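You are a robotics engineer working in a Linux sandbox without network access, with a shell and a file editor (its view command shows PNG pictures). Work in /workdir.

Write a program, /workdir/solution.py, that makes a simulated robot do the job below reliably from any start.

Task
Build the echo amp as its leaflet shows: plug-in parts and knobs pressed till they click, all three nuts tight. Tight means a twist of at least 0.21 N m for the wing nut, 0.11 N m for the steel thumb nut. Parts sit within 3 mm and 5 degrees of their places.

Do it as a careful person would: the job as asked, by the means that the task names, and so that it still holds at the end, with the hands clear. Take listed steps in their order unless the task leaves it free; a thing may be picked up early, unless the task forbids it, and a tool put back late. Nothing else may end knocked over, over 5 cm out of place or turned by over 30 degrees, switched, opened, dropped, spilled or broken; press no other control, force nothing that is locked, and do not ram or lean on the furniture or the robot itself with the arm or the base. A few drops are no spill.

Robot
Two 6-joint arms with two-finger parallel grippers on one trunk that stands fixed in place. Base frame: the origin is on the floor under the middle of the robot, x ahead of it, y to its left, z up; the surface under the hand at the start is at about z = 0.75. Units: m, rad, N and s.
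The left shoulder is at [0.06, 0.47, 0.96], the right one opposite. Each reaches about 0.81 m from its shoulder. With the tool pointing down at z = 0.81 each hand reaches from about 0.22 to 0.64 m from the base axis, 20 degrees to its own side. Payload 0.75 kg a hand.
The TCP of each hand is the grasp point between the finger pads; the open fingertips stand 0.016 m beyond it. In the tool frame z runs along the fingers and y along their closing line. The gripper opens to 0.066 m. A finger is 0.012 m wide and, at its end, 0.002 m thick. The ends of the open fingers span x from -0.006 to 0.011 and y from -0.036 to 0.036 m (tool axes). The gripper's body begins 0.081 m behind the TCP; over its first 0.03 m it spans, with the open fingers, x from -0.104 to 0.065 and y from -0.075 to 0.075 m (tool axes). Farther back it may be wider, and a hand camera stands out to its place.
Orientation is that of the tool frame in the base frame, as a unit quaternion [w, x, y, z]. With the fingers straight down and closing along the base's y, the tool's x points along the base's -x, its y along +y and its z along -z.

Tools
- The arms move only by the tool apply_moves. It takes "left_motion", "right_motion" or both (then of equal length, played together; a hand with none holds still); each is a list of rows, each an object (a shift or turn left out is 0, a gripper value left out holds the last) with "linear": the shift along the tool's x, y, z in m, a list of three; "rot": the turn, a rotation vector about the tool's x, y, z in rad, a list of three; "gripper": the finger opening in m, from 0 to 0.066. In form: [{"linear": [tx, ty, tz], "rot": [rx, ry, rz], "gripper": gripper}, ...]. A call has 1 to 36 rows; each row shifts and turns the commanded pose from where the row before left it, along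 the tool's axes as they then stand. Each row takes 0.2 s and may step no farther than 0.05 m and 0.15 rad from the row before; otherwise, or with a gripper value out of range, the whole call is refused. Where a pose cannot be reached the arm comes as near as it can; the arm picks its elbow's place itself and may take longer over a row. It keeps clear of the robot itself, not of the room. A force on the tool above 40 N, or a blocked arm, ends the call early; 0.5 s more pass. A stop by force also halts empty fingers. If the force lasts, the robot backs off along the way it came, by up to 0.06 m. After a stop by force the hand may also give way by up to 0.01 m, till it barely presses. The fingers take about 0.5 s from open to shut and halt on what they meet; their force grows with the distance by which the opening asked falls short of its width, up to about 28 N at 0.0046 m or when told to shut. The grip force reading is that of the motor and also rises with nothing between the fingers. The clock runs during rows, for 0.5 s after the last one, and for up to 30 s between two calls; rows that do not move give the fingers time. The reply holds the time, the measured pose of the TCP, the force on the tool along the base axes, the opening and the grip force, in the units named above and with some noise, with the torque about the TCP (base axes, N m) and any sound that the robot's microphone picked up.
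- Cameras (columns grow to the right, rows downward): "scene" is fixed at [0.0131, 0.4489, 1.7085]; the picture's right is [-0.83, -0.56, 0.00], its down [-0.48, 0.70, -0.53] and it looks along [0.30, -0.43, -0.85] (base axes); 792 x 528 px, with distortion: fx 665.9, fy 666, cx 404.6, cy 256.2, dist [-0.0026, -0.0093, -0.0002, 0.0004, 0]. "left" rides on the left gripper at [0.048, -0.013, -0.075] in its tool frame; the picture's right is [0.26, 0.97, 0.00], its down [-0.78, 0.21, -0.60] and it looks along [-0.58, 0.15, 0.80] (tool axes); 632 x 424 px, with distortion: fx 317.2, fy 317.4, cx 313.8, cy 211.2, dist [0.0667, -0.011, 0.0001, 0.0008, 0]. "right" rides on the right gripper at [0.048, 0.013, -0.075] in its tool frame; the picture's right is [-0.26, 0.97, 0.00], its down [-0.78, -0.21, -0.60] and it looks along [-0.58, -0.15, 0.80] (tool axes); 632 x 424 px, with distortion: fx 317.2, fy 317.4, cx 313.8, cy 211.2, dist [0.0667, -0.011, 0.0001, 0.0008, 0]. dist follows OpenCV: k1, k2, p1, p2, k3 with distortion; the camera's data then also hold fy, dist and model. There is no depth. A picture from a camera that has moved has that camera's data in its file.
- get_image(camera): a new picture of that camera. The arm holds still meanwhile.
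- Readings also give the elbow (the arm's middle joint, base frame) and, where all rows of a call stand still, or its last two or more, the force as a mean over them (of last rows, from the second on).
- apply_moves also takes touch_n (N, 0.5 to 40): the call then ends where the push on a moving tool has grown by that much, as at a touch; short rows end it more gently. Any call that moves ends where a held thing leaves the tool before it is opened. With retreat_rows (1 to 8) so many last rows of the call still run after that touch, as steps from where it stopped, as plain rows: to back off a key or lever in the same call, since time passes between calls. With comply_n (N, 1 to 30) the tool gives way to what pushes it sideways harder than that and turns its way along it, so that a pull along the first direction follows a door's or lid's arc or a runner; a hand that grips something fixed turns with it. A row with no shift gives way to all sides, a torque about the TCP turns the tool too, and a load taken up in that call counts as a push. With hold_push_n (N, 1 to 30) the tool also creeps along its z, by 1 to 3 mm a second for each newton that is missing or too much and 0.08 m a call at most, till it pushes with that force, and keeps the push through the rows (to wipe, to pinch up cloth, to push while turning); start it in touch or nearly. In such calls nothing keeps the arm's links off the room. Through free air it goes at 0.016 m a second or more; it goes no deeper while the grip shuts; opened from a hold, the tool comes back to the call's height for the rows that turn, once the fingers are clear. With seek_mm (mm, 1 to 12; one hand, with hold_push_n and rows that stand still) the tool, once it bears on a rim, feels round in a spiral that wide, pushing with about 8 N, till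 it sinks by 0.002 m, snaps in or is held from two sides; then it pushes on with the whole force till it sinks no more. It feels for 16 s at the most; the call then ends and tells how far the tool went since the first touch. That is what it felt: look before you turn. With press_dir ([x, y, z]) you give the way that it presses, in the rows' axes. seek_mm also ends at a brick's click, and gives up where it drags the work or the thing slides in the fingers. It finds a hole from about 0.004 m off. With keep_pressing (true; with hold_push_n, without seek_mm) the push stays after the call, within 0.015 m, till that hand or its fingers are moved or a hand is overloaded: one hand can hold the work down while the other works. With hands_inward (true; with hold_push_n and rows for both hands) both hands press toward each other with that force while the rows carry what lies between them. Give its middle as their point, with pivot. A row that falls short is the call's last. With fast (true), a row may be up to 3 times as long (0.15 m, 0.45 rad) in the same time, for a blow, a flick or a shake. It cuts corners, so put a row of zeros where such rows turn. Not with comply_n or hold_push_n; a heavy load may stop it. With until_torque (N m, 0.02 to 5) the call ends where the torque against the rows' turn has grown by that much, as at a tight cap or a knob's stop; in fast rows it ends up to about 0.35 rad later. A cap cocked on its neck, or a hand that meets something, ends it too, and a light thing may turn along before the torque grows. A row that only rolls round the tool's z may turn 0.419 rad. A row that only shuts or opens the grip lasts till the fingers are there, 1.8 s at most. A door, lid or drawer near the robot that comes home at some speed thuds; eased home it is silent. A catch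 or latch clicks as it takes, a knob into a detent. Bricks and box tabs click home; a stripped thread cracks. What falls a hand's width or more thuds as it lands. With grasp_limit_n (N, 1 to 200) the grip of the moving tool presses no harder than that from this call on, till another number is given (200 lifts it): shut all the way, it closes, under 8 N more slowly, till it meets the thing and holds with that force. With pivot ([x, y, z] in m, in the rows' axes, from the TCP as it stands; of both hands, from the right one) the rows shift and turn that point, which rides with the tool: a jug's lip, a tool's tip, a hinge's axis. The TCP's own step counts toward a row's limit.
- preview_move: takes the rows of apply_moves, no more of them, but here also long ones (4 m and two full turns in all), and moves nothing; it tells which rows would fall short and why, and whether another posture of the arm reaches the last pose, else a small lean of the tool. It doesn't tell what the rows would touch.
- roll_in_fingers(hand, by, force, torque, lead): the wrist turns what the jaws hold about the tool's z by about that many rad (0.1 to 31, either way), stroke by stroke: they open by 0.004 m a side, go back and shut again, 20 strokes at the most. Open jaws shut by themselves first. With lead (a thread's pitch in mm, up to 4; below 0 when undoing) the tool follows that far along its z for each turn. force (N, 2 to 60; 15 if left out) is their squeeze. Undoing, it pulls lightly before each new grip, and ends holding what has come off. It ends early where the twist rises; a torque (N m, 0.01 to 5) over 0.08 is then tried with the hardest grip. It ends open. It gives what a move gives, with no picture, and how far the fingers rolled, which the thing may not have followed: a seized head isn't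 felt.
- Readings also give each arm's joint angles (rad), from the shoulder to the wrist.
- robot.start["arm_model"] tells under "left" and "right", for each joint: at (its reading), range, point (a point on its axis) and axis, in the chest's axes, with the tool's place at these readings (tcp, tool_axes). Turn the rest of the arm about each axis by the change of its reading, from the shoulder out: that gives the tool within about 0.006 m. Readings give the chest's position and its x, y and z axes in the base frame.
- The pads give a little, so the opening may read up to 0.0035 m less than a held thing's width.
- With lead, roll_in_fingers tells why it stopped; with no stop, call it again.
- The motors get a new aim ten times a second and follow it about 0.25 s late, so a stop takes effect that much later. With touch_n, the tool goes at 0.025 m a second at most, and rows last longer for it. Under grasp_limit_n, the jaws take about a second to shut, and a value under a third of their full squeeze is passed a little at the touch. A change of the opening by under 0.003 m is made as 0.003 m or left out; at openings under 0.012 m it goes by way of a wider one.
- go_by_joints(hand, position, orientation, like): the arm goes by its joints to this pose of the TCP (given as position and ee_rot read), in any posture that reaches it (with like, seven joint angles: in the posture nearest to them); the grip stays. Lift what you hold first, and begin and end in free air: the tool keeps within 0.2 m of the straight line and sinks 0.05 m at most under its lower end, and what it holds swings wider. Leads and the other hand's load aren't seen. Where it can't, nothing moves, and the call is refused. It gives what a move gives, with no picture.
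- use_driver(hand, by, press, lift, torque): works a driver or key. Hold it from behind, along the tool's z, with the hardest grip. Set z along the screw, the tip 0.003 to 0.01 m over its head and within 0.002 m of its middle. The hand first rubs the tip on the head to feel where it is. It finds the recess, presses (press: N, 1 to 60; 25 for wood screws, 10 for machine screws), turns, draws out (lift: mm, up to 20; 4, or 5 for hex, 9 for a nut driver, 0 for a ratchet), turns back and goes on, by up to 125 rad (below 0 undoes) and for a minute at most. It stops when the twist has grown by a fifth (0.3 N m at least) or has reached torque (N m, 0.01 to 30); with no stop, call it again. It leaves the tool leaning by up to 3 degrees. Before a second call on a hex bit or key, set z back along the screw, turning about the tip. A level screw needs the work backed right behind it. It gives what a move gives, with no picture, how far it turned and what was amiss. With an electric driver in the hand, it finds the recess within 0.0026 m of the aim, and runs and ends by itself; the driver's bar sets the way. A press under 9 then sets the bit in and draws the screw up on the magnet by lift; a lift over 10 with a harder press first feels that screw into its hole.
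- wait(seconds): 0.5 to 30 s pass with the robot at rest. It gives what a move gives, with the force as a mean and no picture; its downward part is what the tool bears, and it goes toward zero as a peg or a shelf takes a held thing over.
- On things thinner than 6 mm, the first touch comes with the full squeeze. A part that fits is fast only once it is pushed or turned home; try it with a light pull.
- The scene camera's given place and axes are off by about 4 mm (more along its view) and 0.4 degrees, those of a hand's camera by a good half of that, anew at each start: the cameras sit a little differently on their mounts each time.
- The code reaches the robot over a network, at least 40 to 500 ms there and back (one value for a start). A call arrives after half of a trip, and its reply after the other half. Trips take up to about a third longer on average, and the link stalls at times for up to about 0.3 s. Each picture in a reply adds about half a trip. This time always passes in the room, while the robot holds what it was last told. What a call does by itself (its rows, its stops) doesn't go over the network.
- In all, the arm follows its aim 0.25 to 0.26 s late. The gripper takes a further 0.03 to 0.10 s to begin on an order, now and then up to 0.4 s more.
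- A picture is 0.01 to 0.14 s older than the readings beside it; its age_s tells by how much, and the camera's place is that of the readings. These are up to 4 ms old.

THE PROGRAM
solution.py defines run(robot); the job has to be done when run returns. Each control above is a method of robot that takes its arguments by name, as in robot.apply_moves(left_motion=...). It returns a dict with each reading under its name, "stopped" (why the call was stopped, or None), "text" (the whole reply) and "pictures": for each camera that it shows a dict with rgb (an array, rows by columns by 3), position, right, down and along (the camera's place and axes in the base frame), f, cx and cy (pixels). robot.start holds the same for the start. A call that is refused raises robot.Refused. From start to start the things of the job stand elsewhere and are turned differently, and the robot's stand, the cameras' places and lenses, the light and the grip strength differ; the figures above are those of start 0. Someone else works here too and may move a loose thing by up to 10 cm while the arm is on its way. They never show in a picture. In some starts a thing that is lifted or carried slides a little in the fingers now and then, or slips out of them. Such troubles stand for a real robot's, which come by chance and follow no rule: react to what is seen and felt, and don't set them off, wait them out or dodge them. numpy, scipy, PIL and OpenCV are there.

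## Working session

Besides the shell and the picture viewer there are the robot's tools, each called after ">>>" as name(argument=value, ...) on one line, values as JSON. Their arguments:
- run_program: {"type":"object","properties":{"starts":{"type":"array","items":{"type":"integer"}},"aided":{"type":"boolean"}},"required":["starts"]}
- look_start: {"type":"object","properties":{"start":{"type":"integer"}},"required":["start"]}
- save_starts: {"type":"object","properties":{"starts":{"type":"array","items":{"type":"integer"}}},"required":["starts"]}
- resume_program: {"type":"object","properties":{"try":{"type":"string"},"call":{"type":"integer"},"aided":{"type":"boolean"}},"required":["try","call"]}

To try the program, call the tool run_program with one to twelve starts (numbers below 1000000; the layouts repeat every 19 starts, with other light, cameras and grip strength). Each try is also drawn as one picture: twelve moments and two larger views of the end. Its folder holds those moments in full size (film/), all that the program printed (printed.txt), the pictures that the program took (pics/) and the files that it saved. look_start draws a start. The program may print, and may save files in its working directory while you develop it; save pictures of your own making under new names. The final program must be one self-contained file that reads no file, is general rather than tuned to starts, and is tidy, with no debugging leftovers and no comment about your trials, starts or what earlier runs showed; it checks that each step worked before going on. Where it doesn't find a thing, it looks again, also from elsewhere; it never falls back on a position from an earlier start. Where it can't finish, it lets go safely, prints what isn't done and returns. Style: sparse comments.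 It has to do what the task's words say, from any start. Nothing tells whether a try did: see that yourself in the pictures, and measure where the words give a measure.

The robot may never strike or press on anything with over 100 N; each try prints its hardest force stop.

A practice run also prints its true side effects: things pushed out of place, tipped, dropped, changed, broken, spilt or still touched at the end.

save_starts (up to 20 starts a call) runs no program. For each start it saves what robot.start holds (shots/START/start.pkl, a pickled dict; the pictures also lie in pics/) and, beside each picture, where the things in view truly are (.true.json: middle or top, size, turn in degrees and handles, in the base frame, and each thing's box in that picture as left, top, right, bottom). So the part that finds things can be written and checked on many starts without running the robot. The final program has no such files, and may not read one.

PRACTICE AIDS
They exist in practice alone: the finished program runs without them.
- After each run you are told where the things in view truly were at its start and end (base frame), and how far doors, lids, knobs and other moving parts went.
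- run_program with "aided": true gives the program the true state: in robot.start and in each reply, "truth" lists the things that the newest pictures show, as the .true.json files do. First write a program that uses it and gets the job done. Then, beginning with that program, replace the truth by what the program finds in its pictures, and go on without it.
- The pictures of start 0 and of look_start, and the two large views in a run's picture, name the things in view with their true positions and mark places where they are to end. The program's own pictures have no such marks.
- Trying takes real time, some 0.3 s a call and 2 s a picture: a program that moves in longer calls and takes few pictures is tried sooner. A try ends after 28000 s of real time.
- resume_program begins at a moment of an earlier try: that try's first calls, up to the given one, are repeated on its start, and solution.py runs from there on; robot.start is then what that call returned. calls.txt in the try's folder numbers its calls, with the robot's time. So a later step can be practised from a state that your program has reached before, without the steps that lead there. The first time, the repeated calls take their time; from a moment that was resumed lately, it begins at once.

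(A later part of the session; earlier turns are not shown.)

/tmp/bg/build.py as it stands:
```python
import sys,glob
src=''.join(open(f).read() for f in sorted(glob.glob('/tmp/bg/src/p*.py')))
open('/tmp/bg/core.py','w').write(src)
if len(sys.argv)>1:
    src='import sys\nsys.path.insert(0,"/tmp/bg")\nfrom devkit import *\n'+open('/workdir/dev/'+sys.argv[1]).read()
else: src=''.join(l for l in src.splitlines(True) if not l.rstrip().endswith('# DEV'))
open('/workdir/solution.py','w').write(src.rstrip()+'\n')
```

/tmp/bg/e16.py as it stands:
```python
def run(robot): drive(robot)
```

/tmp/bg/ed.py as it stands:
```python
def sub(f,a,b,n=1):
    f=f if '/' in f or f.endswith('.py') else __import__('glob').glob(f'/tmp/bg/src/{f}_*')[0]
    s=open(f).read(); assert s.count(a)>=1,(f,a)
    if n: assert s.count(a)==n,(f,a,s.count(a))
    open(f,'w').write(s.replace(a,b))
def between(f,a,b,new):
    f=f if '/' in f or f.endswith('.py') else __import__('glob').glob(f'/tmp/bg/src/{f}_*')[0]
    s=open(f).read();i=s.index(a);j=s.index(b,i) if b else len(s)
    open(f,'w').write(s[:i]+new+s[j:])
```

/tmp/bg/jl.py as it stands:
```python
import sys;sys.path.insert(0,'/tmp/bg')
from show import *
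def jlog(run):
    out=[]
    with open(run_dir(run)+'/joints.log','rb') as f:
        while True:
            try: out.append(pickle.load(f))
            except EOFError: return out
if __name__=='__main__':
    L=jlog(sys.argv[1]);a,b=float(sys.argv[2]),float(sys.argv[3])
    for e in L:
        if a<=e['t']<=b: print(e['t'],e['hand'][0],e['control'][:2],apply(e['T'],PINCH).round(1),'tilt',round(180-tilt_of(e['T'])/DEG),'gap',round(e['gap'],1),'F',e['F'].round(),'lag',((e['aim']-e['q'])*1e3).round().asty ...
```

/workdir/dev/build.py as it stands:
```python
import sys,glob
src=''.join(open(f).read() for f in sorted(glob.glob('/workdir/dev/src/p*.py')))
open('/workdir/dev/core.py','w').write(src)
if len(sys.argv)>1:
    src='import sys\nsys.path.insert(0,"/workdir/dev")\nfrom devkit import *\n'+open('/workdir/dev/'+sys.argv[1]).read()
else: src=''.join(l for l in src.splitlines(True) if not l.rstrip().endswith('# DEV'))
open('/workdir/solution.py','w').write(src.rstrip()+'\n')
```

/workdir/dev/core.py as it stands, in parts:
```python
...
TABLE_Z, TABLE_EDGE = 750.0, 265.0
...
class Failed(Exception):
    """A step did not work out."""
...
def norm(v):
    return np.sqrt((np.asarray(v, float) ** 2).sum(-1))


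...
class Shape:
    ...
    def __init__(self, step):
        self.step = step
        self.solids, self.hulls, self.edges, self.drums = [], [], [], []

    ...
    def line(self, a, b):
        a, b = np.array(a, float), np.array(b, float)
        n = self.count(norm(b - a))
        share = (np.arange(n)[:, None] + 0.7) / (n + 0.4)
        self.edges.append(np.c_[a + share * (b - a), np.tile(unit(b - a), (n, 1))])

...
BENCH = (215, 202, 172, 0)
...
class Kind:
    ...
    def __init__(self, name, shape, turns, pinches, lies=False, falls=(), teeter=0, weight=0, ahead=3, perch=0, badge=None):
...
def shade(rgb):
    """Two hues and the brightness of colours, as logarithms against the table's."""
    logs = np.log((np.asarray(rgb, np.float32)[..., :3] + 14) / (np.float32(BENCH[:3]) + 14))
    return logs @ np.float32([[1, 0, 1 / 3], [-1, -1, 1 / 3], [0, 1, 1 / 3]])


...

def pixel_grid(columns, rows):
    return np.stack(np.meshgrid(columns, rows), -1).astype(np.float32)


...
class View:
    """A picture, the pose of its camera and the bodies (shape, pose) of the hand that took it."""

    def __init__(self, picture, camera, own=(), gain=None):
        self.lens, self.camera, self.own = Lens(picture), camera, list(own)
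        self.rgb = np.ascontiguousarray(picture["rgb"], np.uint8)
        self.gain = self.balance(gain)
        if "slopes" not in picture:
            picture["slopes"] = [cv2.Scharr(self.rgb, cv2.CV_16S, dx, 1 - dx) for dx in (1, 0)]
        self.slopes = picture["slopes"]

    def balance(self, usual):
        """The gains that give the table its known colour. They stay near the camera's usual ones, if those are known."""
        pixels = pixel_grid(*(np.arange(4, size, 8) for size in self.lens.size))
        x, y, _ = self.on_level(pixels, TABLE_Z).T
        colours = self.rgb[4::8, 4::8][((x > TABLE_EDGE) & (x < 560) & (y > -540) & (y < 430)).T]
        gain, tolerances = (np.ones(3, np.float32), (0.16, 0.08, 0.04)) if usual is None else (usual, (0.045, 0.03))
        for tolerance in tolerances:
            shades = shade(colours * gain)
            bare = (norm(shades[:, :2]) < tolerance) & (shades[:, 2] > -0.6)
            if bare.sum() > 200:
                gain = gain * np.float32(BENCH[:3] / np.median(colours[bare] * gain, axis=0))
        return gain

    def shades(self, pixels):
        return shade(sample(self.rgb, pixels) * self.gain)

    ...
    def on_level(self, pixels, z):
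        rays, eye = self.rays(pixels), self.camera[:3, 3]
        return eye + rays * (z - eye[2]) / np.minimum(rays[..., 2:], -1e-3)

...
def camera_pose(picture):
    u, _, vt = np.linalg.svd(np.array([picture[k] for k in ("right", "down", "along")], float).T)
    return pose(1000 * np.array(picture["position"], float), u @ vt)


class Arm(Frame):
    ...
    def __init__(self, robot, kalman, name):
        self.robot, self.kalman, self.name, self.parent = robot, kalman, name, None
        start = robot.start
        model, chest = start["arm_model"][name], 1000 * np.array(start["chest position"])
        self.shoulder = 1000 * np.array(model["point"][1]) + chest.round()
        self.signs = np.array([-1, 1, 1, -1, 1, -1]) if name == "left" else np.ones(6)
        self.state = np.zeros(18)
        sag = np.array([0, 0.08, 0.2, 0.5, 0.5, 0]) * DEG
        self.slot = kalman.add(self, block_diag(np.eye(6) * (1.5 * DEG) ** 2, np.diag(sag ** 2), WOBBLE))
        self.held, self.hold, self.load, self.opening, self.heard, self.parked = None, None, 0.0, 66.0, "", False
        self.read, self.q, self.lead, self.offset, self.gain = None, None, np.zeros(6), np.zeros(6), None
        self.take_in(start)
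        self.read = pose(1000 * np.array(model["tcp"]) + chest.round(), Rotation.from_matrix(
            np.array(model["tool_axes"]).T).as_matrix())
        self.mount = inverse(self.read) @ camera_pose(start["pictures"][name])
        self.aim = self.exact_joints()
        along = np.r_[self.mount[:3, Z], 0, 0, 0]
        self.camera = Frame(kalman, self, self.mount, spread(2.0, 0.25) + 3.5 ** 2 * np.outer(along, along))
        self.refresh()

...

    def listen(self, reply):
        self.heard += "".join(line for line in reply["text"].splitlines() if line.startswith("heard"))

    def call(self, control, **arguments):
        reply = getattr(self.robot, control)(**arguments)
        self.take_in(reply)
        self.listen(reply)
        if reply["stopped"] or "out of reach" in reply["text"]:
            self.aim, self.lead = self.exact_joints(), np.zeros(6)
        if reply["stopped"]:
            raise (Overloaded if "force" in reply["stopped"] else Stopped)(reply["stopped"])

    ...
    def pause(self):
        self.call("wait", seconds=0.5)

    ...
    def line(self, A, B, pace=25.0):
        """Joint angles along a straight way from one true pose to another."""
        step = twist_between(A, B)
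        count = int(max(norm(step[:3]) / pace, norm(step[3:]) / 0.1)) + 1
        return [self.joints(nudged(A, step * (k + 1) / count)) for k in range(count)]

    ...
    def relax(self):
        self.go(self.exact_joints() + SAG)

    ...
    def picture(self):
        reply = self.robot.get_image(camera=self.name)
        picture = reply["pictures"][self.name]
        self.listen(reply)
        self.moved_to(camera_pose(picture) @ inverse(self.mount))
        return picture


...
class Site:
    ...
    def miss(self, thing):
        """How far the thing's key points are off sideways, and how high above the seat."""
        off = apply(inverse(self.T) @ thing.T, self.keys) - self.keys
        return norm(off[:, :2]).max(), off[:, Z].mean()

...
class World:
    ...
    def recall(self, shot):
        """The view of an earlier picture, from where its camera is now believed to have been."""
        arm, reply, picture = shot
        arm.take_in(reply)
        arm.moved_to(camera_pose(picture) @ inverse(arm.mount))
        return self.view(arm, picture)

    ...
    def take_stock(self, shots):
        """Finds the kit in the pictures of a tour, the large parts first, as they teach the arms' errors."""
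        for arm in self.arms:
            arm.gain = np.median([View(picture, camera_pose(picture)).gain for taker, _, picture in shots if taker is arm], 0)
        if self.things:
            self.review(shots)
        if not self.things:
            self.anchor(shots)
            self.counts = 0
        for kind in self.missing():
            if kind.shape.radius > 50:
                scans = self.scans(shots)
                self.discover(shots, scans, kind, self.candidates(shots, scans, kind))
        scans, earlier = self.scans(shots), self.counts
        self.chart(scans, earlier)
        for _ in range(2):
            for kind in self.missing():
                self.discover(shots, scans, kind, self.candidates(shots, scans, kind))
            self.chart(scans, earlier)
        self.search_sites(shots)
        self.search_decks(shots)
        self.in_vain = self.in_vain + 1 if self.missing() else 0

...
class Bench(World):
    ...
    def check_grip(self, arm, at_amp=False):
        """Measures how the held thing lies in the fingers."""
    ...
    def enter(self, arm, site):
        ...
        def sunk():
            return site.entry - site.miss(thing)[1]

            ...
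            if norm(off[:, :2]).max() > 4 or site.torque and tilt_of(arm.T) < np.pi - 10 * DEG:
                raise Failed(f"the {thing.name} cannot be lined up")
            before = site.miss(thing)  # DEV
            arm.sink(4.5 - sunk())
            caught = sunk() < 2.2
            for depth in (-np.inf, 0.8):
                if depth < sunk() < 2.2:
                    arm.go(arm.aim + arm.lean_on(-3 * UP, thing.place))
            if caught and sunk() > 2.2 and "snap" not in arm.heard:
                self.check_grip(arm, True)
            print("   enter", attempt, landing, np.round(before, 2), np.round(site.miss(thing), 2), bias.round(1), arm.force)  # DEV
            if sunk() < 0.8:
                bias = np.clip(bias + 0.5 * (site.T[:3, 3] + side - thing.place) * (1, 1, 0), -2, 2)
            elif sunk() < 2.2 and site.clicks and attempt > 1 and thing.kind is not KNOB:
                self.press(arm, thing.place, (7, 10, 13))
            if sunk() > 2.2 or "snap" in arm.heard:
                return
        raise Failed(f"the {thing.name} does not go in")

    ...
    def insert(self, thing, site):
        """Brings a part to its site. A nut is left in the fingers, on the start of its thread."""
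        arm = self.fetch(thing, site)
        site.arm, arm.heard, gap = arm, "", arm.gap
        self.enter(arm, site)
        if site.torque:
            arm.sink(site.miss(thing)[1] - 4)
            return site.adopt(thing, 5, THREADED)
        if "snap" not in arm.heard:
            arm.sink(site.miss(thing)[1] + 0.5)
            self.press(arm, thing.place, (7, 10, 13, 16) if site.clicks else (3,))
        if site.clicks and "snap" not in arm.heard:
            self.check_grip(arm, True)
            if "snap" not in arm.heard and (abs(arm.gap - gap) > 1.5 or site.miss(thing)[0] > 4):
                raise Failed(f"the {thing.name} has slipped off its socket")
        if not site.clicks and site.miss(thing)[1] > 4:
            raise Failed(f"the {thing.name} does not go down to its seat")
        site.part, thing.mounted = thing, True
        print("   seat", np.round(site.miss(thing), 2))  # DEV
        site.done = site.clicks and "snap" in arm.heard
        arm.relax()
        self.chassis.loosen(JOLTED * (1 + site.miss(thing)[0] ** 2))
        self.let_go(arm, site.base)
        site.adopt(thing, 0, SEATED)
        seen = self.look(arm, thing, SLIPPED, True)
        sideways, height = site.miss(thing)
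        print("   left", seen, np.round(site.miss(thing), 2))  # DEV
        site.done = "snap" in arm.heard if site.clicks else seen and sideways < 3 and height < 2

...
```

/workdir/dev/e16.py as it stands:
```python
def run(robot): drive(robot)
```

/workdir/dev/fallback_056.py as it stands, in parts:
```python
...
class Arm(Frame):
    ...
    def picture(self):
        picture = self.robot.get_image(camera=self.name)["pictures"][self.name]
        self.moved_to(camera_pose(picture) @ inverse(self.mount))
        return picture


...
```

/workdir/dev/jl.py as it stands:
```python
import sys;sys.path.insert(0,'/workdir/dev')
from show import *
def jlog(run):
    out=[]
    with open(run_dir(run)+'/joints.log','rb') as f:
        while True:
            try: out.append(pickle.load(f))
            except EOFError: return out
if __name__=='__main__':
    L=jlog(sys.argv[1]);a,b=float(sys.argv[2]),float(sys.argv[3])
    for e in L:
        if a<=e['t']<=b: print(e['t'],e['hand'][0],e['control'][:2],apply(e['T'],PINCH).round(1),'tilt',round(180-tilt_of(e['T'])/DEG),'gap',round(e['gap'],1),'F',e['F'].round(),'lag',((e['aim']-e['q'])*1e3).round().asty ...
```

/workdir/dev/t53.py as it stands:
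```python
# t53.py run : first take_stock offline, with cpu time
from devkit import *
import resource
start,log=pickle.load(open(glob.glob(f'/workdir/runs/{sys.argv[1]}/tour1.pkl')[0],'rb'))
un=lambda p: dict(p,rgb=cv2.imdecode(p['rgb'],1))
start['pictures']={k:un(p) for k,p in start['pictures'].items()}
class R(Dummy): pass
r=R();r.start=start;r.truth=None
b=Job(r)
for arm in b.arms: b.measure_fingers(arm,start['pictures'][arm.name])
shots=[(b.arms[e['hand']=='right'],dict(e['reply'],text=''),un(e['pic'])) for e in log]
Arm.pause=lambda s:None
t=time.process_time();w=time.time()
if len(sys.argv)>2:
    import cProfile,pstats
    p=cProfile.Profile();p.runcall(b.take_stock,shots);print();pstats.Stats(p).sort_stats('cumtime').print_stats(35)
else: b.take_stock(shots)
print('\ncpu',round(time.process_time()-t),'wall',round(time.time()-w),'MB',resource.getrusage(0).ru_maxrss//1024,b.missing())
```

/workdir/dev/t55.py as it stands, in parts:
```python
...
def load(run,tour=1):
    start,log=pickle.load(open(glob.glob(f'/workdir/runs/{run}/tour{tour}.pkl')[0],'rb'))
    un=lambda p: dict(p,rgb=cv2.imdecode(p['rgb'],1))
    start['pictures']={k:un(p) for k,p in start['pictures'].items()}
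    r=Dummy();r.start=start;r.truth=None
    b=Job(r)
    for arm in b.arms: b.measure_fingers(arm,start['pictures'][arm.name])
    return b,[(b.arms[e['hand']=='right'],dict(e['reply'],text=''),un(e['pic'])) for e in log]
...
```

```bash
cd /workdir/runs; sed -n 197,335p 069_start265/log.txt | cut -c1-190; cd ../dev; python3 - <<'E'
import pickle,numpy as np,glob
for i in range(96,141):
    v=pickle.load(open(f'/workdir/runs/069_start265/views/{i:03d}.pkl','rb'))
    print(i,round(v['time']),[((np.array(t['centre'])*1000).round().tolist(),t['yaw'],t['tilt']) for t in v['truth'] if t['name'][:4] in('heat',)],end=' | ')
E
```

```text
===== 11 heat sink
PLAN heat sink right grip 14 40.0 tilt 0 at [ 314. -212.  757.] stop (array([ 346., -242.,  757.]), 90) 11.5
  v92 r|heat  0.92/311 0.3 0.2
  v93 r|heat  0.96/326 0.1 0.2
  v94 r|heat  0.89/233 2.5 0.1
PLAN heat sink right grip 23 40.0 tilt 40 at [ 348. -240.  757.] stop (array([300., -40., 750.]), 0) 10.0
  v95 r|heat  0.82/237 0.3 1.2
  v96 r|heat  0.84/162 0.2 0.1
  v97 r|heat  0.92/176 0.9 0.7
PLAN heat sink left grip 40 14.0 tilt 0 at [301. -40. 750.] stop None 0.1
  v98 l|heat  0.93/243 0.5 0.4
  v99 l|main  0.73/268 0.5 0.0|chass 0.62/69 0.1 0.0|tone  0.73/137 0.2 0.0|heat  0.93/242 0.2 0.1
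  v100 l|main  0.80/231 0.1 0.0|chass 0.65/73 0.0 0.0|tone  NO 0.52/63 0.0 0.0|heat  0.96/251 0.2 0.1
   enter 0 1 [0.15 6.94] [0.73 0.15] [0. 0. 0.] [ 0.7 -0.9  3.7]
   press 7 [ 6.4 -7.6 14.1] -0.2 
   press 10 [ 0.9 -1.6 15. ] -0.2 
   press 13 [ 5.9 -7.  19.6] -0.3 
   press 16 [  9.2 -13.   23.2] -0.5 
  v101 l|main  0.75/209 0.1 0.0|chass 0.68/77 0.1 0.0|tone  NO 0.44/49 0.0 0.0|heat  0.94/220 0.1 0.1
   seat [ 0.39 -1.62]
  v102 l|main  0.68/267 0.2 0.1|chass 0.90/146 0.1 0.0|tone  0.71/126 0.2 0.1|heat  0.93/267 0.2 0.2
   left True [ 0.14 -0.01]
  v103 l|main  0.77/400 0.4 0.0|chass 0.91/159 0.1 0.0|heat  0.98/286 0.1 0.1
   press 10 [ 3.6 -5.9 18.5] -0.2 
   press 14 [ 3.1 -5.9 23.9] 0.1 
   press 18 [  8.  -12.1  29.1] -0.0 
PLAN heat sink left grip 49 14.0 tilt 0 at [375.  65. 800.] stop (array([300., -40., 782.]), 180) 28.9
  v104 l|heat  0.97/249 0.7 0.3
  v105 l|heat  0.92/241 0.1 0.2
  v106 l|heat  0.95/306 1.0 0.2
PLAN heat sink right grip 36 40.0 tilt 50 at [299. -41. 782.] stop (array([ 374., -250.,  757.]), 90) 25.3
  v107 r|heat  0.82/156 0.5 0.6
  v108 r|heat  0.82/235 0.0 0.3
  v109 r|heat  0.90/218 0.5 0.1
PLAN heat sink right grip 23 40.0 tilt 40 at [ 374. -250.  757.] stop (array([300., -40., 750.]), 0) 14.4
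  v110 r|heat  0.79/228 0.2 0.6
  v111 r|heat  0.82/152 0.2 0.7
  v112 r|heat  0.93/178 1.0 1.2
PLAN heat sink left grip 40 14.0 tilt 0 at [301. -40. 750.] stop None 0.1
  v113 l|heat  0.86/226 1.9 1.4
  v114 l|main  0.76/266 0.3 0.1|chass 0.73/76 0.1 0.1|tone  0.73/137 0.2 0.0|heat  0.91/237 0.6 0.1
  v115 l|main  0.77/230 0.1 0.0|chass 0.66/75 0.1 0.0|tone  NO 0.48/66 0.0 0.0|heat  0.90/237 0.4 0.0
   enter 0 1 [0.49 6.61] [0.52 0.53] [0. 0. 0.] [-0.3 -0.4  3.9]
   press 7 [ 7.4 -9.3 13.2] -1.2 
   press 10 [ 4.5 -5.6 14.7] -1.3 
   press 13 [ 6.7 -8.5 18.6] -1.3 
   press 16 [ 8.6 -9.  20.3] -1.5 
  v116 l|main  0.71/200 0.7 0.1|chass 0.67/76 0.1 0.1|tone  NO 0.39/43 0.0 0.0|heat  0.93/225 0.4 0.0
   seat [ 1.52 -2.72]
  v117 l|main  0.74/294 0.3 0.1|chass 0.90/140 0.1 0.0|tone  0.71/125 0.2 0.1|heat  0.97/284 0.2 0.2
   left True [ 0.32 -0.  ]
  v118 l|main  0.78/456 0.2 0.0|chass 0.90/153 0.1 0.0|heat  0.94/230 0.0 0.0
   press 10 [ 5.9 -8.  20.7] -0.1 
   press 14 [ 3.2 -5.2 24.7] -0.2 
   press 18 [ 10.6 -15.4  29.6] -0.2 
PLAN heat sink left grip 49 14.0 tilt 0 at [375.  66. 800.] stop (array([300., -40., 782.]), 180) 42.4
  v119 l|heat  0.94/244 0.5 0.6
  v120 l|heat  0.92/239 0.1 0.1
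  v121 l|heat  0.72/257 1.5 1.1
PLAN heat sink right grip 36 40.0 tilt 49 at [301. -41. 782.] stop (array([ 374., -250.,  757.]), 90) 34.1

FAIL Failed('the heat sink is not where it was') lose:1645 < check:1999 < take:2002 < lift:2233 < fetch:2246 < insert:2313 < fill:2513 < work:2545
SAVED f1 call 1047 t 1915.2
Setback: the heat sink is not where it was.
   unconfirmed main board [False, False, False, False]
   unconfirmed main board [False, True, False, False]
   unconfirmed main board [False, False, False, False]
   unconfirmed main board [False, False, False]
|heat 0.90 0.89 0.88 0.82a 0.81a 0.75a 0.75 0.75 0.74a 0.72 0.71a 0.67a 0.58a 0.51a 0.49|heat 0.90 0.89 0.88 0.82a 0.81a 0.75a 0.75 0.75 0.74a 0.72 0.71a 0.67a 0.58a 0.51a 0.49   unconfirmed
|heat 0.81 0.81 0.77 0.74|heat 0.57 0.55 0.43SAVED s11_1 call 1112 t 2060.7
===== 11 heat sink

FAIL Failed('no heat sink is in sight') pick:2500 < fill:2508 < work:2545
SAVED f2 call 1112 t 2060.7
Setback: no heat sink is in sight.
   unconfirmed main board [False, False, False]
   unconfirmed main board [False, False]
   unconfirmed main board [False, False]
|heat 0.88a 0.88 0.86a 0.84a 0.82 0.81 0.72a 0.71 0.69 0.65 0.63 0.62a 0.60a 0.58a 0.55a|heat 0.88a 0.88 0.86a 0.84a 0.82 0.81 0.72a 0.71 0.69 0.65 0.63 0.62a 0.60a 0.58a 0.55a   unconfirmed
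|heat 0.78 0.75 0.70 0.47|heat 0.57 0.55 0.40SAVED s11_2 call 1177 t 2203.4
===== 11 heat sink
PLAN knob left grip 0 19 tilt 0 at [318. 431. 750.] stop (array([490., 210., 750.]), 0) 3.7
  v122 l|knob 0.95/106 0.9 0.2
  v123 l|knob 0.98/111 0.1 0.0
  v124 l|knob 0.99/120 1.3 0.1
PLAN hood left grip 0 9 tilt 0 at [470. 385. 749.] stop (array([340., 350., 750.]), 0) 4.1
  v125 l|hood 0.88/101 1.1 0.5
  v126 l|hood 0.85/102 0.1 0.1
  v127 l|hood 0.97/153 1.0 0.3

FAIL Failed('no heat sink is in sight') pick:2500 < fill:2508 < work:2545
SAVED f3 call 1219 t 2274.7
Setback: no heat sink is in sight.
   unconfirmed main board [False, False, False, False]
   unconfirmed main board [False, False, False]
   unconfirmed main board [False, False, False, False]
   unconfirmed main board [False, False, False]
|heat 0.95* 0.88a 0.79a 0.75 0.75 0.74 0.72a 0.71a 0.68 0.68 0.67 0.63a 0.60a 0.59a 0.58aSAVED s11_3 call 1283 t 2412.7
===== 11 heat sink
PLAN heat sink left grip 40 14.0 tilt 1 at [304. -48. 750.] stop None 0.3
  v128 l|heat  0.92/239 1.1 1.6
  v129 l|main  NO 0.23/88 0.0 0.0|chass 0.67/78 2.4 0.2|tone  0.69/138 2.0 0.3|heat  0.93/243 0.7 0.2
  v130 l|main  NO 0.28/84 0.0 0.0|chass 0.63/68 0.5 0.1|tone  NO 0.45/58 0.0 0.0|heat  0.92/237 0.5 0.1
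   enter 0 0 [0.38 6.7 ] [0.55 0.46] [0. 0. 0.] [ 0.5 -2.6  2.7]
   press 7 [  7.8 -11.2  12.1] -1.9 
   press 10 [  9.1 -11.4  13.6] -2.0 
   press 13 [  9.3 -12.8  16.4] -2.0 
   press 16 [ 6.  -9.  20.2] -2.1 
  v131 l|main  0.69/195 0.4 0.1|chass NO 0.54/60 0.0 0.0|tone  NO 0.39/42 0.0 0.0|heat  0.92/213 0.6 0.5
   seat [ 1.21 -2.04]
  v132 l|main  0.67/257 0.3 0.0|chass 0.84/122 0.1 0.0|tone  0.71/126 0.1 0.0|heat  0.97/285 0.1 0.2
   left True [0.15 0.01]
  v133 l|main  0.76/409 0.4 0.0|chass 0.91/148 0.2 0.1|heat  0.94/227 0.1 0.0
   press 10 [ 6.5 -8.3 20.8] -0.2 
   press 14 [ 5.2 -7.4 24.6] -0.3 
   press 18 [ 7.8 -8.9 29.3] -0.3 
PLAN heat sink left grip 49 14.0 tilt 0 at [374.  66. 800.] stop (array([520., 400., 782.]), 180) 21.6
  v134 l|heat  0.94/242 0.6 0.7
  v135 l|heat  0.93/243 0.1 0.1
  v136 l|heat  0.95/301 0.2 0.3
PLAN heat sink left grip 26 40.0 tilt 42 at [520. 400. 782.] stop (array([516., 415., 757.]), 90) 21.6
  v137 l|heat  0.92/306 0.3 0.3
  v138 l|heat  0.50/189 0.3 0.3
    #1363 go t=2554.3  ['heard: pop']
    #1365 ap t=2558.0  ['heard: pop']
  v139 l|heat  NO 0.52/165 0.0 0.0

FAIL Failed('the heat sink did not stay as it was set down') lose:1645 < set_down:2049 < lift:2238 < fetch:2246 < insert:2313 < fill:2513 < work:2545
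SAVED f4 call 1367 t 2559.3
Setback: the heat sink did not stay as it was set down.
   unconfirmed main board [False, False, False]
   unconfirmed main board [False, False, False, False]
   unconfirmed main board [False, False, False]
   unconfirmed hood [False, False]
|hood 1.40* 0.89a 0.83a 0.34 0.33|heat 0.97 0.92a 0.89 0.88a 0.88a 0.87 0.85a 0.74 0.68a 0.64a 0.64a 0.63a 0.62 0.51 0.49|heat 0.97 0.92a 0.89 0.88a 0.88a 0.87 0.85a 0.74 0.68a 0.64a 0.64a 0
|heat 0.75 0.74 0.70 0.57|heat 0.60 0.49 0.47 0.45SAVED s11_4 call 1432 t 2704.4
===== 11 heat sink

FAIL Failed('no heat sink is in sight') pick:2500 < fill:2508 < work:2545
96 1581 [([295.0, -45.0, 792.0], -1.0, 179)] | 97 1588 [([295.0, -44.0, 766.0], 0.0, 179)] | 98 1617 [([295.0, -45.0, 784.0], 0.0, 180)] | 99 1625 [([370.0, 60.0, 813.0], 76.0, 179)] | 100 1628 [([370.0, 59.0, 792.0], 76.0, 180)] | 101 1638 [([371.0, 59.0, 785.0], 76.0, 180)] | 102 1643 [([371.0, 59.0, 785.0], 76.0, 180)] | 103 1650 [([371.0, 59.0, 785.0], 76.0, 180)] | 104 1676 [([371.0, 59.0, 804.0], 76.0, 180)] | 105 1684 [([294.0, -46.0, 789.0], -1.0, 179)] | 106 1691 [([294.0, -45.0, 766.0], -1.0, 180)] | 107 1722 [([294.0, -46.0, 786.0], 0.0, 180)] | 108 1734 [([382.0, -254.0, 782.0], 89.0, 89)] | 109 1742 [([382.0, -256.0, 757.0], 89.0, 90)] | 110 1765 [([382.0, -256.0, 776.0], 89.0, 90)] | 111 1778 [([294.0, -45.0, 792.0], 180.0, 1)] | 112 1785 [([295.0, -44.0, 766.0], -180.0, 0)] | 113 1816 [([295.0, -43.0, 785.0], -180.0, 0)] | 114 1824 [([370.0, 60.0, 814.0], -103.0, 1)] | 115 1828 [([370.0, 60.0, 793.0], -104.0, 1)] | 116 1838 [([371.0, 60.0, 785.0], -104.0, 0)] | 117 1842 [([371.0, 59.0, 785.0], -104.0, 0)] | 118 1849 [([371.0, 59.0, 785.0], -104.0, 0)] | 119 1878 [([372.0, 59.0, 804.0], -104.0, 0)] | 120 1886 [([293.0, -44.0, 788.0],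 179.0, 1)] | 121 1894 [([297.0, -51.0, 769.0], 179.0, 8)] | 122 2224 [([297.0, -51.0, 769.0], 179.0, 8)] | 123 2232 [([297.0, -51.0, 769.0], 179.0, 8)] | 124 2238 [([297.0, -51.0, 769.0], 179.0, 8)] | 125 2255 [([297.0, -51.0, 769.0], 179.0, 8)] | 126 2267 [([297.0, -51.0, 769.0], 179.0, 8)] | 127 2275 [([297.0, -51.0, 769.0], 179.0, 8)] | 128 2445 [([295.0, -52.0, 788.0], 179.0, 2)] | 129 2456 [([367.0, 62.0, 813.0], -104.0, 1)] | 130 2459 [([371.0, 61.0, 794.0], -104.0, 1)] | 131 2467 [([371.0, 60.0, 785.0], -104.0, 0)] | 132 2472 [([371.0, 60.0, 785.0], -104.0, 0)] | 133 2478 [([371.0, 60.0, 785.0], -104.0, 0)] | 134 2505 [([371.0, 60.0, 803.0], -104.0, 0)] | 135 2515 [([522.0, 391.0, 794.0], -1.0, 1)] | 136 2523 [([523.0, 391.0, 768.0], -1.0, 0)] | 137 2543 [([522.0, 392.0, 785.0], -1.0, 1)] | 138 2551 [([530.0, 417.0, 799.0], -18.0, 67)] | 139 2559 [([528.0, 425.0, 769.0], -20.0, 0)] | Traceback (most recent call last):
  File "<stdin>", line 3, in <module>
FileNotFoundError: [Errno 2] No such file or directory: '/workdir/runs/069_start265/views/140.pkl'
```

```bash
cd /workdir/runs; for x in "057_start77 151" "067_start243 150" "067_start246 201" "065_start218 163"; do set -- $x; echo == $1; sed -n "$(($2-10)),$(($2+6))p" $1/log.txt | cut -c1-130; done; cd ../dev; python3 jl.py 069_start265 1826 1870; cat src/p5_arm.py | sed -n 1,50p
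```

```text
== 057_start77
   enter 0 1 [0.3  6.96] [0.31 2.16] [0. 0. 0.] [6.2 9.4 9.6]
   press 7 [6.5 9.9 7.8] -1.1 
    #599 go t=746.0  ['heard: snap']
   press 10 [ 1.3  0.7 19.3] -3.7 heard: snap
   seat [ 1.49 -1.52]
    #600 go t=746.9  ['heard: pop']
  v68 r|main  0.76/454 0.1 0.2|chass 0.97/177 0.1 0.1|relay 0.94/71 1.3 0.6
   left True [1.26 0.04]
  v69 r|main  0.80/489 0.2 0.0|chass 0.87/141 0.1 0.0|fuse 0.93/53 0.1 0.1
   press 10 [ 5.2  8.7 22.4] -0.2 
   press 14 [ 2.   2.7 26. ] -0.3 
   press 18 [ 5.2  7.5 24.9] -0.4 
  v70 r|main  0.74/426 1.1 0.0|chass 0.91/173 0.5 0.0|relay 0.78/55 0.2 0.1
    #619 go t=763.3  ['heard: snap']
   press 10 [ 7.  11.7 20.7] -1.2 heard: snap
SAVED s9_0 call 620 t 764.3
===== 9 capacitor
== 067_start243
  v63 r|main  0.58/267 0.1 0.0|chass 0.79/166 0.1 0.0|tone  0.84/65 0.1 0.0|relay 0.75/63 0.1 0.3
   enter 0 1 [0.44 7.96] [0.86 0.12] [0. 0. 0.] [ 0.4 -0.7 13.4]
    #652 go t=883.9  ['heard: snap']
   press 7 [ 8.3 15.2 20.6] -0.4 heard: snap
   seat [ 0.93 -0.31]
    #653 go t=884.8  ['heard: pop']
  v64 r|main  0.66/458 0.6 0.0|chass 0.71/262 0.2 0.0|tone  0.84/178 0.1 0.0|relay 1.00/81 1.0 0.5
   left True [0.96 0.05]
  v65 r|main  0.70/495 0.1 0.0|chass 0.76/131 0.2 0.0|fuse 0.90/70 0.7 0.4
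   press 10 [ 6.5 12.3 20.2] -0.1 
   press 14 [ 6.7 12.8 25.1] -0.1 
   press 18 [ 9.4 17.2 30.4] -0.1 
  v66 r|main  0.69/291 0.3 0.1|chass 0.82/148 0.1 0.0|tone  0.81/163 0.1 0.0|relay 1.00/86 0.9 0.5
    #676 go t=920.4  ['heard: snap']
   press 10 [ 6.  12.8 18.4] -1.5 heard: snap
SAVED s9_1 call 677 t 921.3
===== 9 capacitor
== 067_start246
   press 10 [  7.6 -11.4  16.3] -1.4 
   press 13 [  9.3 -14.   19.9] -1.5 
    #847 go t=1177.2  ['heard: snap']
   press 16 [ 11.5 -16.1  22.8] -2.0 heard: snap
   seat [ 0.78 -2.41]
    #848 go t=1178.0  ['heard: pop']
  v81 l|main  0.78/546 0.3 0.2|chass 0.94/91 0.3 0.0|relay 1.00/71 0.9 0.8
   left True [0.86 0.01]
  v82 l|main  0.77/468 0.2 0.0|chass 0.74/69 0.0 0.0|tone  0.90/73 0.1 0.0|fuse 0.87/53 0.0 0.1
   press 10 [ 4.8 -8.3 20.8] -0.2 
   press 14 [ 3.3 -5.8 22.7] -0.3 
   press 18 [  9.3 -15.5  28.9] -0.4 
  v83 l|main  0.67/176 0.8 0.1|chass 0.76/253 0.2 0.3|tone  1.00/65 0.1 0.0|relay 1.00/48 0.4 0.2
    #867 go t=1196.0  ['heard: snap']
   press 10 [ 6.7 -9.8 18.8] -1.2 heard: snap
SAVED s9_2 call 868 t 1196.9
===== 9 capacitor
== 065_start218
  v70 r|relay 0.75/45 0.9 1.2
  v71 r|main  0.73/441 0.2 0.0|chass 0.97/110 0.3 0.0|relay 0.78/54 0.2 0.6
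  v72 r|main  0.65/290 0.2 0.0|chass 0.93/50 0.1 0.0|relay 0.97/67 0.2 1.4
   enter 0 1 [0.7  6.46] [0.21 1.43] [0. 0. 0.] [-1.4 -1.7  6.6]
    #649 go t=917.9 stopped (right hand): the force on the tool passed its limit at 40 N (the readings are fro []
   seat [ 2.08 -1.09]
  v73 r|main  0.72/411 0.1 0.1|chass 0.89/175 0.2 0.1|relay 0.90/72 2.4 3.4
   left True [2.39 0.46]
  v74 r|main  0.67/236 0.3 0.0|chass 0.85/121 0.3 0.0|tone  0.91/129 0.0 0.0|relay 1.00/60 0.9 1.5
   press 10 [ 6.5 10.1 18.8] -1.5 
   press 14 [ 9.5 13.7 24.2] -1.5 
   press 18 [ 5.1  6.  26.1] -1.4 
PLAN relay left grip 0 15 tilt 2 at [375.   7. 770.] stop None 0.0
  v75 l|relay 0.69/57 1.0 1.3
  v76 l|main  0.74/526 0.8 0.3|chass 0.90/143 0.2 0.1|relay 0.82/66 0.1 0.4
  v77 l|main  0.67/470 0.2 0.0|chass 0.96/41 0.2 0.0|relay 0.87/56 0.1 1.1
   enter 0 2 [0.45 6.63] [0.37 2.32] [0. 0. 0.] [ 1.9 -1.9  4.9]
1826.3 l go [376.1  64.7 816.7] tilt 3 gap 13.0 F [ 1. -1. -1.] lag [  2 -24  -7  -5  -5   5] heat sink 
1827.6 l go [374.5  66.4 797.4] tilt 1 gap 13.0 F [ 1. -1.  4.] lag [-2 -5 -2  5 -2 -2] heat sink 
1829.6 l go [375.   66.5 808.5] tilt 3 gap 13.0 F [ 2. -2. -6.] lag [  3 -36 -15  -7   6   0] heat sink 
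1830.8 l go [374.5  66.4 796.8] tilt 1 gap 13.0 F [ 1. -1.  4.] lag [-2 -7 -1  5 -4 -9] heat sink 
1832.0 l go [375.1  66.6 790.7] tilt 1 gap 13.0 F [-0. -0.  4.] lag [-1 -8  3 -1 -7 -3] heat sink 
1833.1 l go [374.8  66.3 789.6] tilt 1 gap 13.0 F [0. 1. 3.] lag [ 0 -7  1  0 -5 -3] heat sink 
1834.3 l go [374.8  66.3 788.4] tilt 1 gap 13.0 F [ 7. -9. 13.] lag [ 0  9 10 -1  8 -3] heat sink 
1835.5 l go [374.7  66.3 788.3] tilt 1 gap 13.0 F [ 4. -6. 15.] lag [ 0 15 16 -1 11 -6] heat sink 
1836.7 l go [374.5  66.4 788.3] tilt 1 gap 13.0 F [ 7. -8. 19.] lag [ 0 23 21 -1 13 -4] heat sink 
1837.8 l go [374.4  66.5 788.1] tilt 1 gap 13.0 F [ 9. -9. 20.] lag [ 0 28 28 -1 13 -4] heat sink 
1839.8 l go [374.9  66.5 787.5] tilt 0 gap 13.0 F [-1.  1.  1.] lag [ -2 -17 -10  -2   1   0] heat sink 
1841.2 l ap [375.   66.4 787.6] tilt 0 gap 31.9 F [-1.  1.  0.] lag [ -2 -16 -10  -2   1   0]  
1842.4 l go [375.4  66.  822.8] tilt 1 gap 31.9 F [ 1. -1. -6.] lag [  1 -37 -12  -3   1   0]  
1847.6 l ap [372.2  66.1 828.1] tilt 1 gap 31.9 F [-0. -0.  3.] lag [ 3 -4 -9  2  2 -3]  
1849.0 l ap [372.2  66.2 827. ] tilt 1 gap 11.9 F [-2.  2.  2.] lag [ 3 -6 -9  2  2 -4]  
1851.0 l go [375.7  64.3 829.9] tilt 3 gap 11.9 F [-2.  2. -0.] lag [  3 -21  -6  -6  -8   3]  
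1852.3 l go [373.8  66.1 808.3] tilt 1 gap 11.9 F [ 1. -1.  3.] lag [-1 -7  2  5 -8 -5]  
1853.4 l go [374.1  66.  805.3] tilt 0 gap 11.9 F [ 2. -0.  8.] lag [-1 -4  1  3 -8 -5]  
1854.6 l go [374.   66.  805.2] tilt 0 gap 11.9 F [ 6. -8. 21.] lag [ 1 19 21  2  0 -1]  
1855.8 l go [374.  66. 805.] tilt 0 gap 11.9 F [ 3. -5. 25.] lag [ 1 29 26  1  7 -1]  
1857.0 l go [373.9  66.  805. ] tilt 0 gap 11.9 F [ 11. -15.  30.] lag [ 2 37 35  2  8 -1]  
1858.2 l go [374.8  66.1 834.6] tilt 0 gap 11.9 F [ 1. -2. -6.] lag [  0 -38 -10  -3  -1   1]  
1864.5 l ap [374.1  64.5 836.8] tilt 1 gap 11.9 F [-8. 10.  1.] lag [  0 -13  -5  -3  -4   6]  
1866.7 l ap [374.2  64.4 836.6] tilt 1 gap 31.9 F [ 4. -5.  1.] lag [  0 -13  -6  -3  -2   6]  
1868.6 l go [378.5  61.1 835.5] tilt 4 gap 31.9 F [ 1. -2.  3.] lag [ 3 -6 -2 -9 -5  9]  
1869.8 l go [373.5  66.1 805.3] tilt 1 gap 31.9 F [ 0. -1.  3.] lag [ -2  -7   2   6 -10  -4]  
# ---------------------------------------------------------------- the arms

UPPER_ARM = np.array([59.55, 0.0, 300.0])
FOREARM, HAND_LENGTH = 300.0, 199.7
LOWEST = np.array([-3.0, -1.7, 0.0, -3.0, 0.1, -3.0])
HIGHEST = np.array([3.0, 1.2, 3.05, 3.0, 2.17, 3.0])
STRETCH = norm(UPPER_ARM) + FOREARM
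WOBBLE = spread(0.25, 0.06)
HOP = 12.0
SWAY = 0.02
# A joint trails its aim by the sag, and by the friction band against its motion.
SAG = np.array([0, -18, -8, 0, 0, 0]) * 1e-3
BAND = np.array([2.5, 14, 9, 5, 5, 4]) * 1e-3
STIFFNESS = np.array([43, 265, 106, 10.4, 37, 10.4]) * 1e3


def chain(q):
    """Tool poses from the shoulder for joint angles (..., 6), with the joints' points and axes."""
    waist = about(Z, q[..., 0])
    fore = waist @ about(Y, q[..., 1] + q[..., 2])
    rolled = fore @ about(Z, q[..., 3])
    hand = rolled @ about(Y, q[..., 4]) @ about(Z, q[..., 5])
    elbow = waist @ about(Y, q[..., 1]) @ UPPER_ARM
    wrist = elbow + FOREARM * fore[..., Z]
    points = np.stack([0 * elbow, 0 * elbow, elbow, wrist, wrist, wrist], -2)
    axes = np.stack([waist[..., Z], waist[..., Y], waist[..., Y], fore[..., Z], rolled[..., Y], hand[..., Z]], -2)
    return pose(wrist + HAND_LENGTH * hand[..., Z], hand), points, axes


def joints_for(T):
    """Joint angles for tool poses from the shoulder, and the reach to spare (below 0: out of reach)."""
    wrist = T[..., :3, 3] - HAND_LENGTH * T[..., :3, Z]
    upper, bend = norm(UPPER_ARM), np.arctan2(UPPER_ARM[X], UPPER_ARM[Z])
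    elbow = np.arccos(np.clip((norm(wrist) ** 2 - upper ** 2 - FOREARM ** 2) / (2 * upper * FOREARM), -1, 1))
    waist = np.arctan2(wrist[..., Y], wrist[..., X])
    shoulder = np.arctan2(norm(wrist[..., :2]), wrist[..., Z]) - bend
    shoulder = shoulder - np.arctan2(FOREARM * np.sin(elbow), upper + FOREARM * np.cos(elbow))
    M = np.swapaxes(about(Z, waist) @ about(Y, shoulder + elbow + bend), -1, -2) @ T[..., :3, :3]
    q = np.stack([waist, shoulder, elbow + bend, np.arctan2(M[..., 1, 2], M[..., 0, 2]),
                  np.arccos(np.clip(M[..., 2, 2], -1, 1)), np.arctan2(M[..., 2, 1], -M[..., 2, 0])], -1)
    return q, np.minimum(STRETCH - norm(wrist), 200 * np.minimum(q - LOWEST, HIGHEST - q).min(-1))


def camera_pose(picture):
    u, _, vt = np.linalg.svd(np.array([picture[k] for k in ("right", "down", "along")], float).T)
    return pose(1000 * np.array(picture["position"], float), u @ vt)


class Arm(Frame):
    """An arm as the frame of its tool. Its state: joint offsets, joint sag and what those leave unexplained."""
```

```bash
cd /workdir/dev; cat > _p.py <<'E'
from ed import *
sub('p9','''        if site.clicks and "snap" not in arm.heard:
            self.check_grip(arm, True)
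            if "snap" not in arm.heard and (abs(arm.gap - gap) > 1.5 or site.miss(thing)[0] > 4):
                raise Failed(f"the {thing.name} has slipped off its socket")
''','''        arm.relax()  # Before any picture, as a click is not heard while one is taken.
        if site.clicks and "snap" not in arm.heard:
            self.check_grip(arm, True)
            if abs(arm.gap - gap) > 1.5 or site.miss(thing)[0] > 4:
                raise Failed(f"the {thing.name} has slipped off its socket")
''')
sub('p9','''        site.done = site.clicks and "snap" in arm.heard
        arm.relax()
''','''        site.done = site.clicks and "snap" in arm.heard
''')
sub('p9','''            if caught and sunk() > 2.2 and "snap" not in arm.heard:
                self.check_grip(arm, True)
''','''            if caught and sunk() > 2.2:
                arm.pause()
                if "snap" not in arm.heard:
                    self.check_grip(arm, True)
''')
sub('p5','''        picture = reply["pictures"][self.name]
        self.listen(reply)
''','''        picture = reply["pictures"][self.name]
''')
sub('p5','''        reply = self.robot.get_image(camera=self.name)
        picture = reply["pictures"][self.name]
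''','''        picture = self.robot.get_image(camera=self.name)["pictures"][self.name]
''')
sub('p5','''    def listen(self, reply):
        self.heard += "".join(line for line in reply["text"].splitlines() if line.startswith("heard"))

''','')
sub('p5','''        self.listen(reply)
''','''        self.heard += "".join(line for line in reply["text"].splitlines() if line.startswith("heard"))
''')
sub('p5','''        self.read, self.q, self.lead, self.offset, self.gain = None, None, np.zeros(6), np.zeros(6), None
''','''        self.read, self.q, self.lead, self.offset, self.gain = None, None, np.zeros(6), np.zeros(6), np.ones(3, np.float32)
''')
between('p3','''    def balance(self, usual):''','''    def shades(self, pixels):''','''    def table_colours(self):
        """Samples from where the table is, though things may cover it."""
        x, y, _ = self.on_level(pixel_grid(*(np.arange(4, size, 8) for size in self.lens.size)), TABLE_Z).T
        return self.rgb[4::8, 4::8][((x > TABLE_EDGE) & (x < 560) & (y > -540) & (y < 430)).T]

    def balance(self, gain):
        """The gains near the camera's usual ones that give the table its known colour."""
        colours = self.table_colours()
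        for tolerance in (0.045, 0.03):
            shades = shade(colours * gain)
            bare = (norm(shades[:, :2]) < tolerance) & (shades[:, 2] > -0.6)
            if bare.sum() > 200:
                gain = gain * np.float32(BENCH[:3] / np.median(colours[bare] * gain, axis=0))
        return gain

''')
sub('p3','def __init__(self, picture, camera, own=(), gain=None):','def __init__(self, picture, camera, own, gain):')
sub('p3','''def pixel_grid(''','''def usual_gain(colours):
    """The gains that give the commonest light hue among these colours the table's colour."""
    colours = colours[shade(colours)[:, 2] > -0.6]
    hues = shade(colours)[:, :2]
    counts = cv2.GaussianBlur(np.histogram2d(*hues.T, 80, [(-0.4, 0.4)] * 2)[0], (0, 0), 1.5)
    commonest = 0.01 * np.array(np.unravel_index(counts.argmax(), counts.shape)) - 0.395
    return np.float32(BENCH[:3] / np.median(colours[norm(hues - commonest) < 0.04], axis=0))


def pixel_grid(''')
sub('p8','''            arm.gain = np.median([View(picture, camera_pose(picture)).gain for taker, _, picture in shots if taker is arm], 0)
''','''            arm.gain = usual_gain(np.vstack([self.recall(shot).table_colours() for shot in shots if shot[0] is arm]))
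''')
E
python3 _p.py; python3 build.py e16.py; grep -n "View(" *.py src/*.py | grep -v "^core\|^t[0-9]\|^fallback" | cut -c1-120; python3 t53.py 069_start270 | cut -c1-700; cd ../runs; python3 - <<'E'
import glob,re
for f in sorted(glob.glob('06*/log.txt')):
    s=int(f.split('start')[1].split('/')[0])
    if s%19 in (3,7,16):
        for x in open(f).read().split('=====')[1:]:
            if x.startswith(' 7 fuse'):
                print(f[:12],s%19,[re.sub(r'array|\s+',' ',l)[5:95] for l in x.split('\n') if l.startswith('PLAN')][:1],[l[13:55] for l in x.split('\n') if l.startswith('FAIL')])
E
```

```text
_p.py:68:sub('p8','''            arm.gain = np.median([View(picture, camera_pose(picture)).gain for taker, _, picture in
devmodels.py:84:    return View(e['pic'],C,[(FING[s],M@pose((0,s*g/2,0))) for s in(-1,1)])
show.py:8:    v=View(e['pic'],e['camera'],[(FINGER_COVERS[s],tool@pose((0,s*e['gap']/2,0))) for s in(-1,1)])
top.py:9:    p=s['pictures']['scene'];v=View(p,campose(p))
src/p8_world.py:140:        return View(picture, arm.camera.T, own, arm.gain)
|hood 1.50* 0.40 0.33|main 1.34* 0.19|tone 1.29* 0.20 0.14|ring 1.42* 0.12 0.12|heat 1.62* 0.88 0.75|clam 1.68* 0.81 0.62|blue 1.19* 0.57 0.44|red  1.13* 0.41 0.27|rela 1.43* 0.41 0.24|capa 1.40* 1.31* 0.78 0.72|fuse 1.34* 0.22 0.21|knob 1.53* 1.53* 1.49* 1.46* 0.88 0.72|wing 1.28* 0.92 0.88|thum 1.37* 1.32* 0.86 0.75
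cpu 59 wall 59 MB 301 []
065_start212 3 ['fuse right grip 100 25.37996256892433 tilt 32 at [ 676. -234. 752.] stop ( ([ 402., -378.,'] []
065_start216 7 ['fuse right grip 100 25.37996256892433 tilt 32 at [ 696. -253. 753.] stop ( ([ 401., -340.,'] []
066_start225 16 ['fuse right grip 89 25.37996256892433 tilt 40 at [ 609. -293. 753.] stop ( ([416., -63., 75'] []
066_start231 3 ['fuse right grip 100 25.37996256892433 tilt 32 at [ 675. -234. 752.] stop ( ([ 392., -388.,'] ["the grip missed the fuse') take:1962 < lif"]
066_start231 3 [] ["no way to bring the fuse to its place') li"]
066_start231 3 [] ["no way to bring the fuse to its place') li"]
066_start231 3 [] ["no way to bring the fuse to its place') li"]
066_start231 3 [] ["no way to bring the fuse to its place') li"]
066_start235 7 ['fuse right grip 100 25.37996256892433 tilt 32 at [ 696. -255. 752.] stop ( ([ 401., -340.,'] []
067_start244 16 ['fuse right grip 115 24.603904891247268 tilt 40 at [ 609. -294. 752.] stop ( ([ 428., -158.'] ["ed('stopped (right hand): the force on the"]
067_start244 16 ['fuse right grip 23 19.0 tilt 40 at [ 452. -173. 752.] stop ( ([430., 50., 750.]), 0) 12.1'] []
067_start250 3 ['fuse right grip 126 24.603904891247268 tilt 32 at [ 675. -235. 752.] stop ( ([ 392., -388.'] ["the fuse is not in the fingers as it was')"]
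067_start250 3 ['fuse right grip 14 19.0 tilt 0 at [ 402. -387. 752.] stop ( ([ 392., -388., 752.]), 90) 10'] []
067_start254 7 ['fuse right grip 116 24.603904891247268 tilt 40 at [ 696. -254. 752.] stop ( ([ 401., -340.'] []
069_start263 16 ['fuse right grip 89 23.88032183861945 tilt 40 at [ 609. -295. 753.] stop ( ([431., -60., 75'] ["the fuse is not in the fingers as it was')"]
069_start263 16 ['fuse right grip 14 19.0 tilt 0 at [ 425. -518. 753.] stop ( ([ 421., -510., 752.]), 90) 10'] []
069_start269 3 ['fuse right grip 128 24.603904891247268 tilt 40 at [ 675. -234. 752.] stop ( ([ 429., -370.'] ["the grip missed the fuse') take:2014 < lif"]
069_start269 3 [] ["no way to bring the fuse to its place') li"]
069_start269 3 [] ["no way to bring the fuse to its place') li"]
069_start269 3 [] ["no way to bring the fuse to its place') li"]
069_start269 3 [] ["no way to bring the fuse to its place') li"]
069_start273 7 ['fuse right grip 102 23.88032183861945 tilt 40 at [ 696. -253. 753.] stop ( ([ 401., -340.,'] []
```

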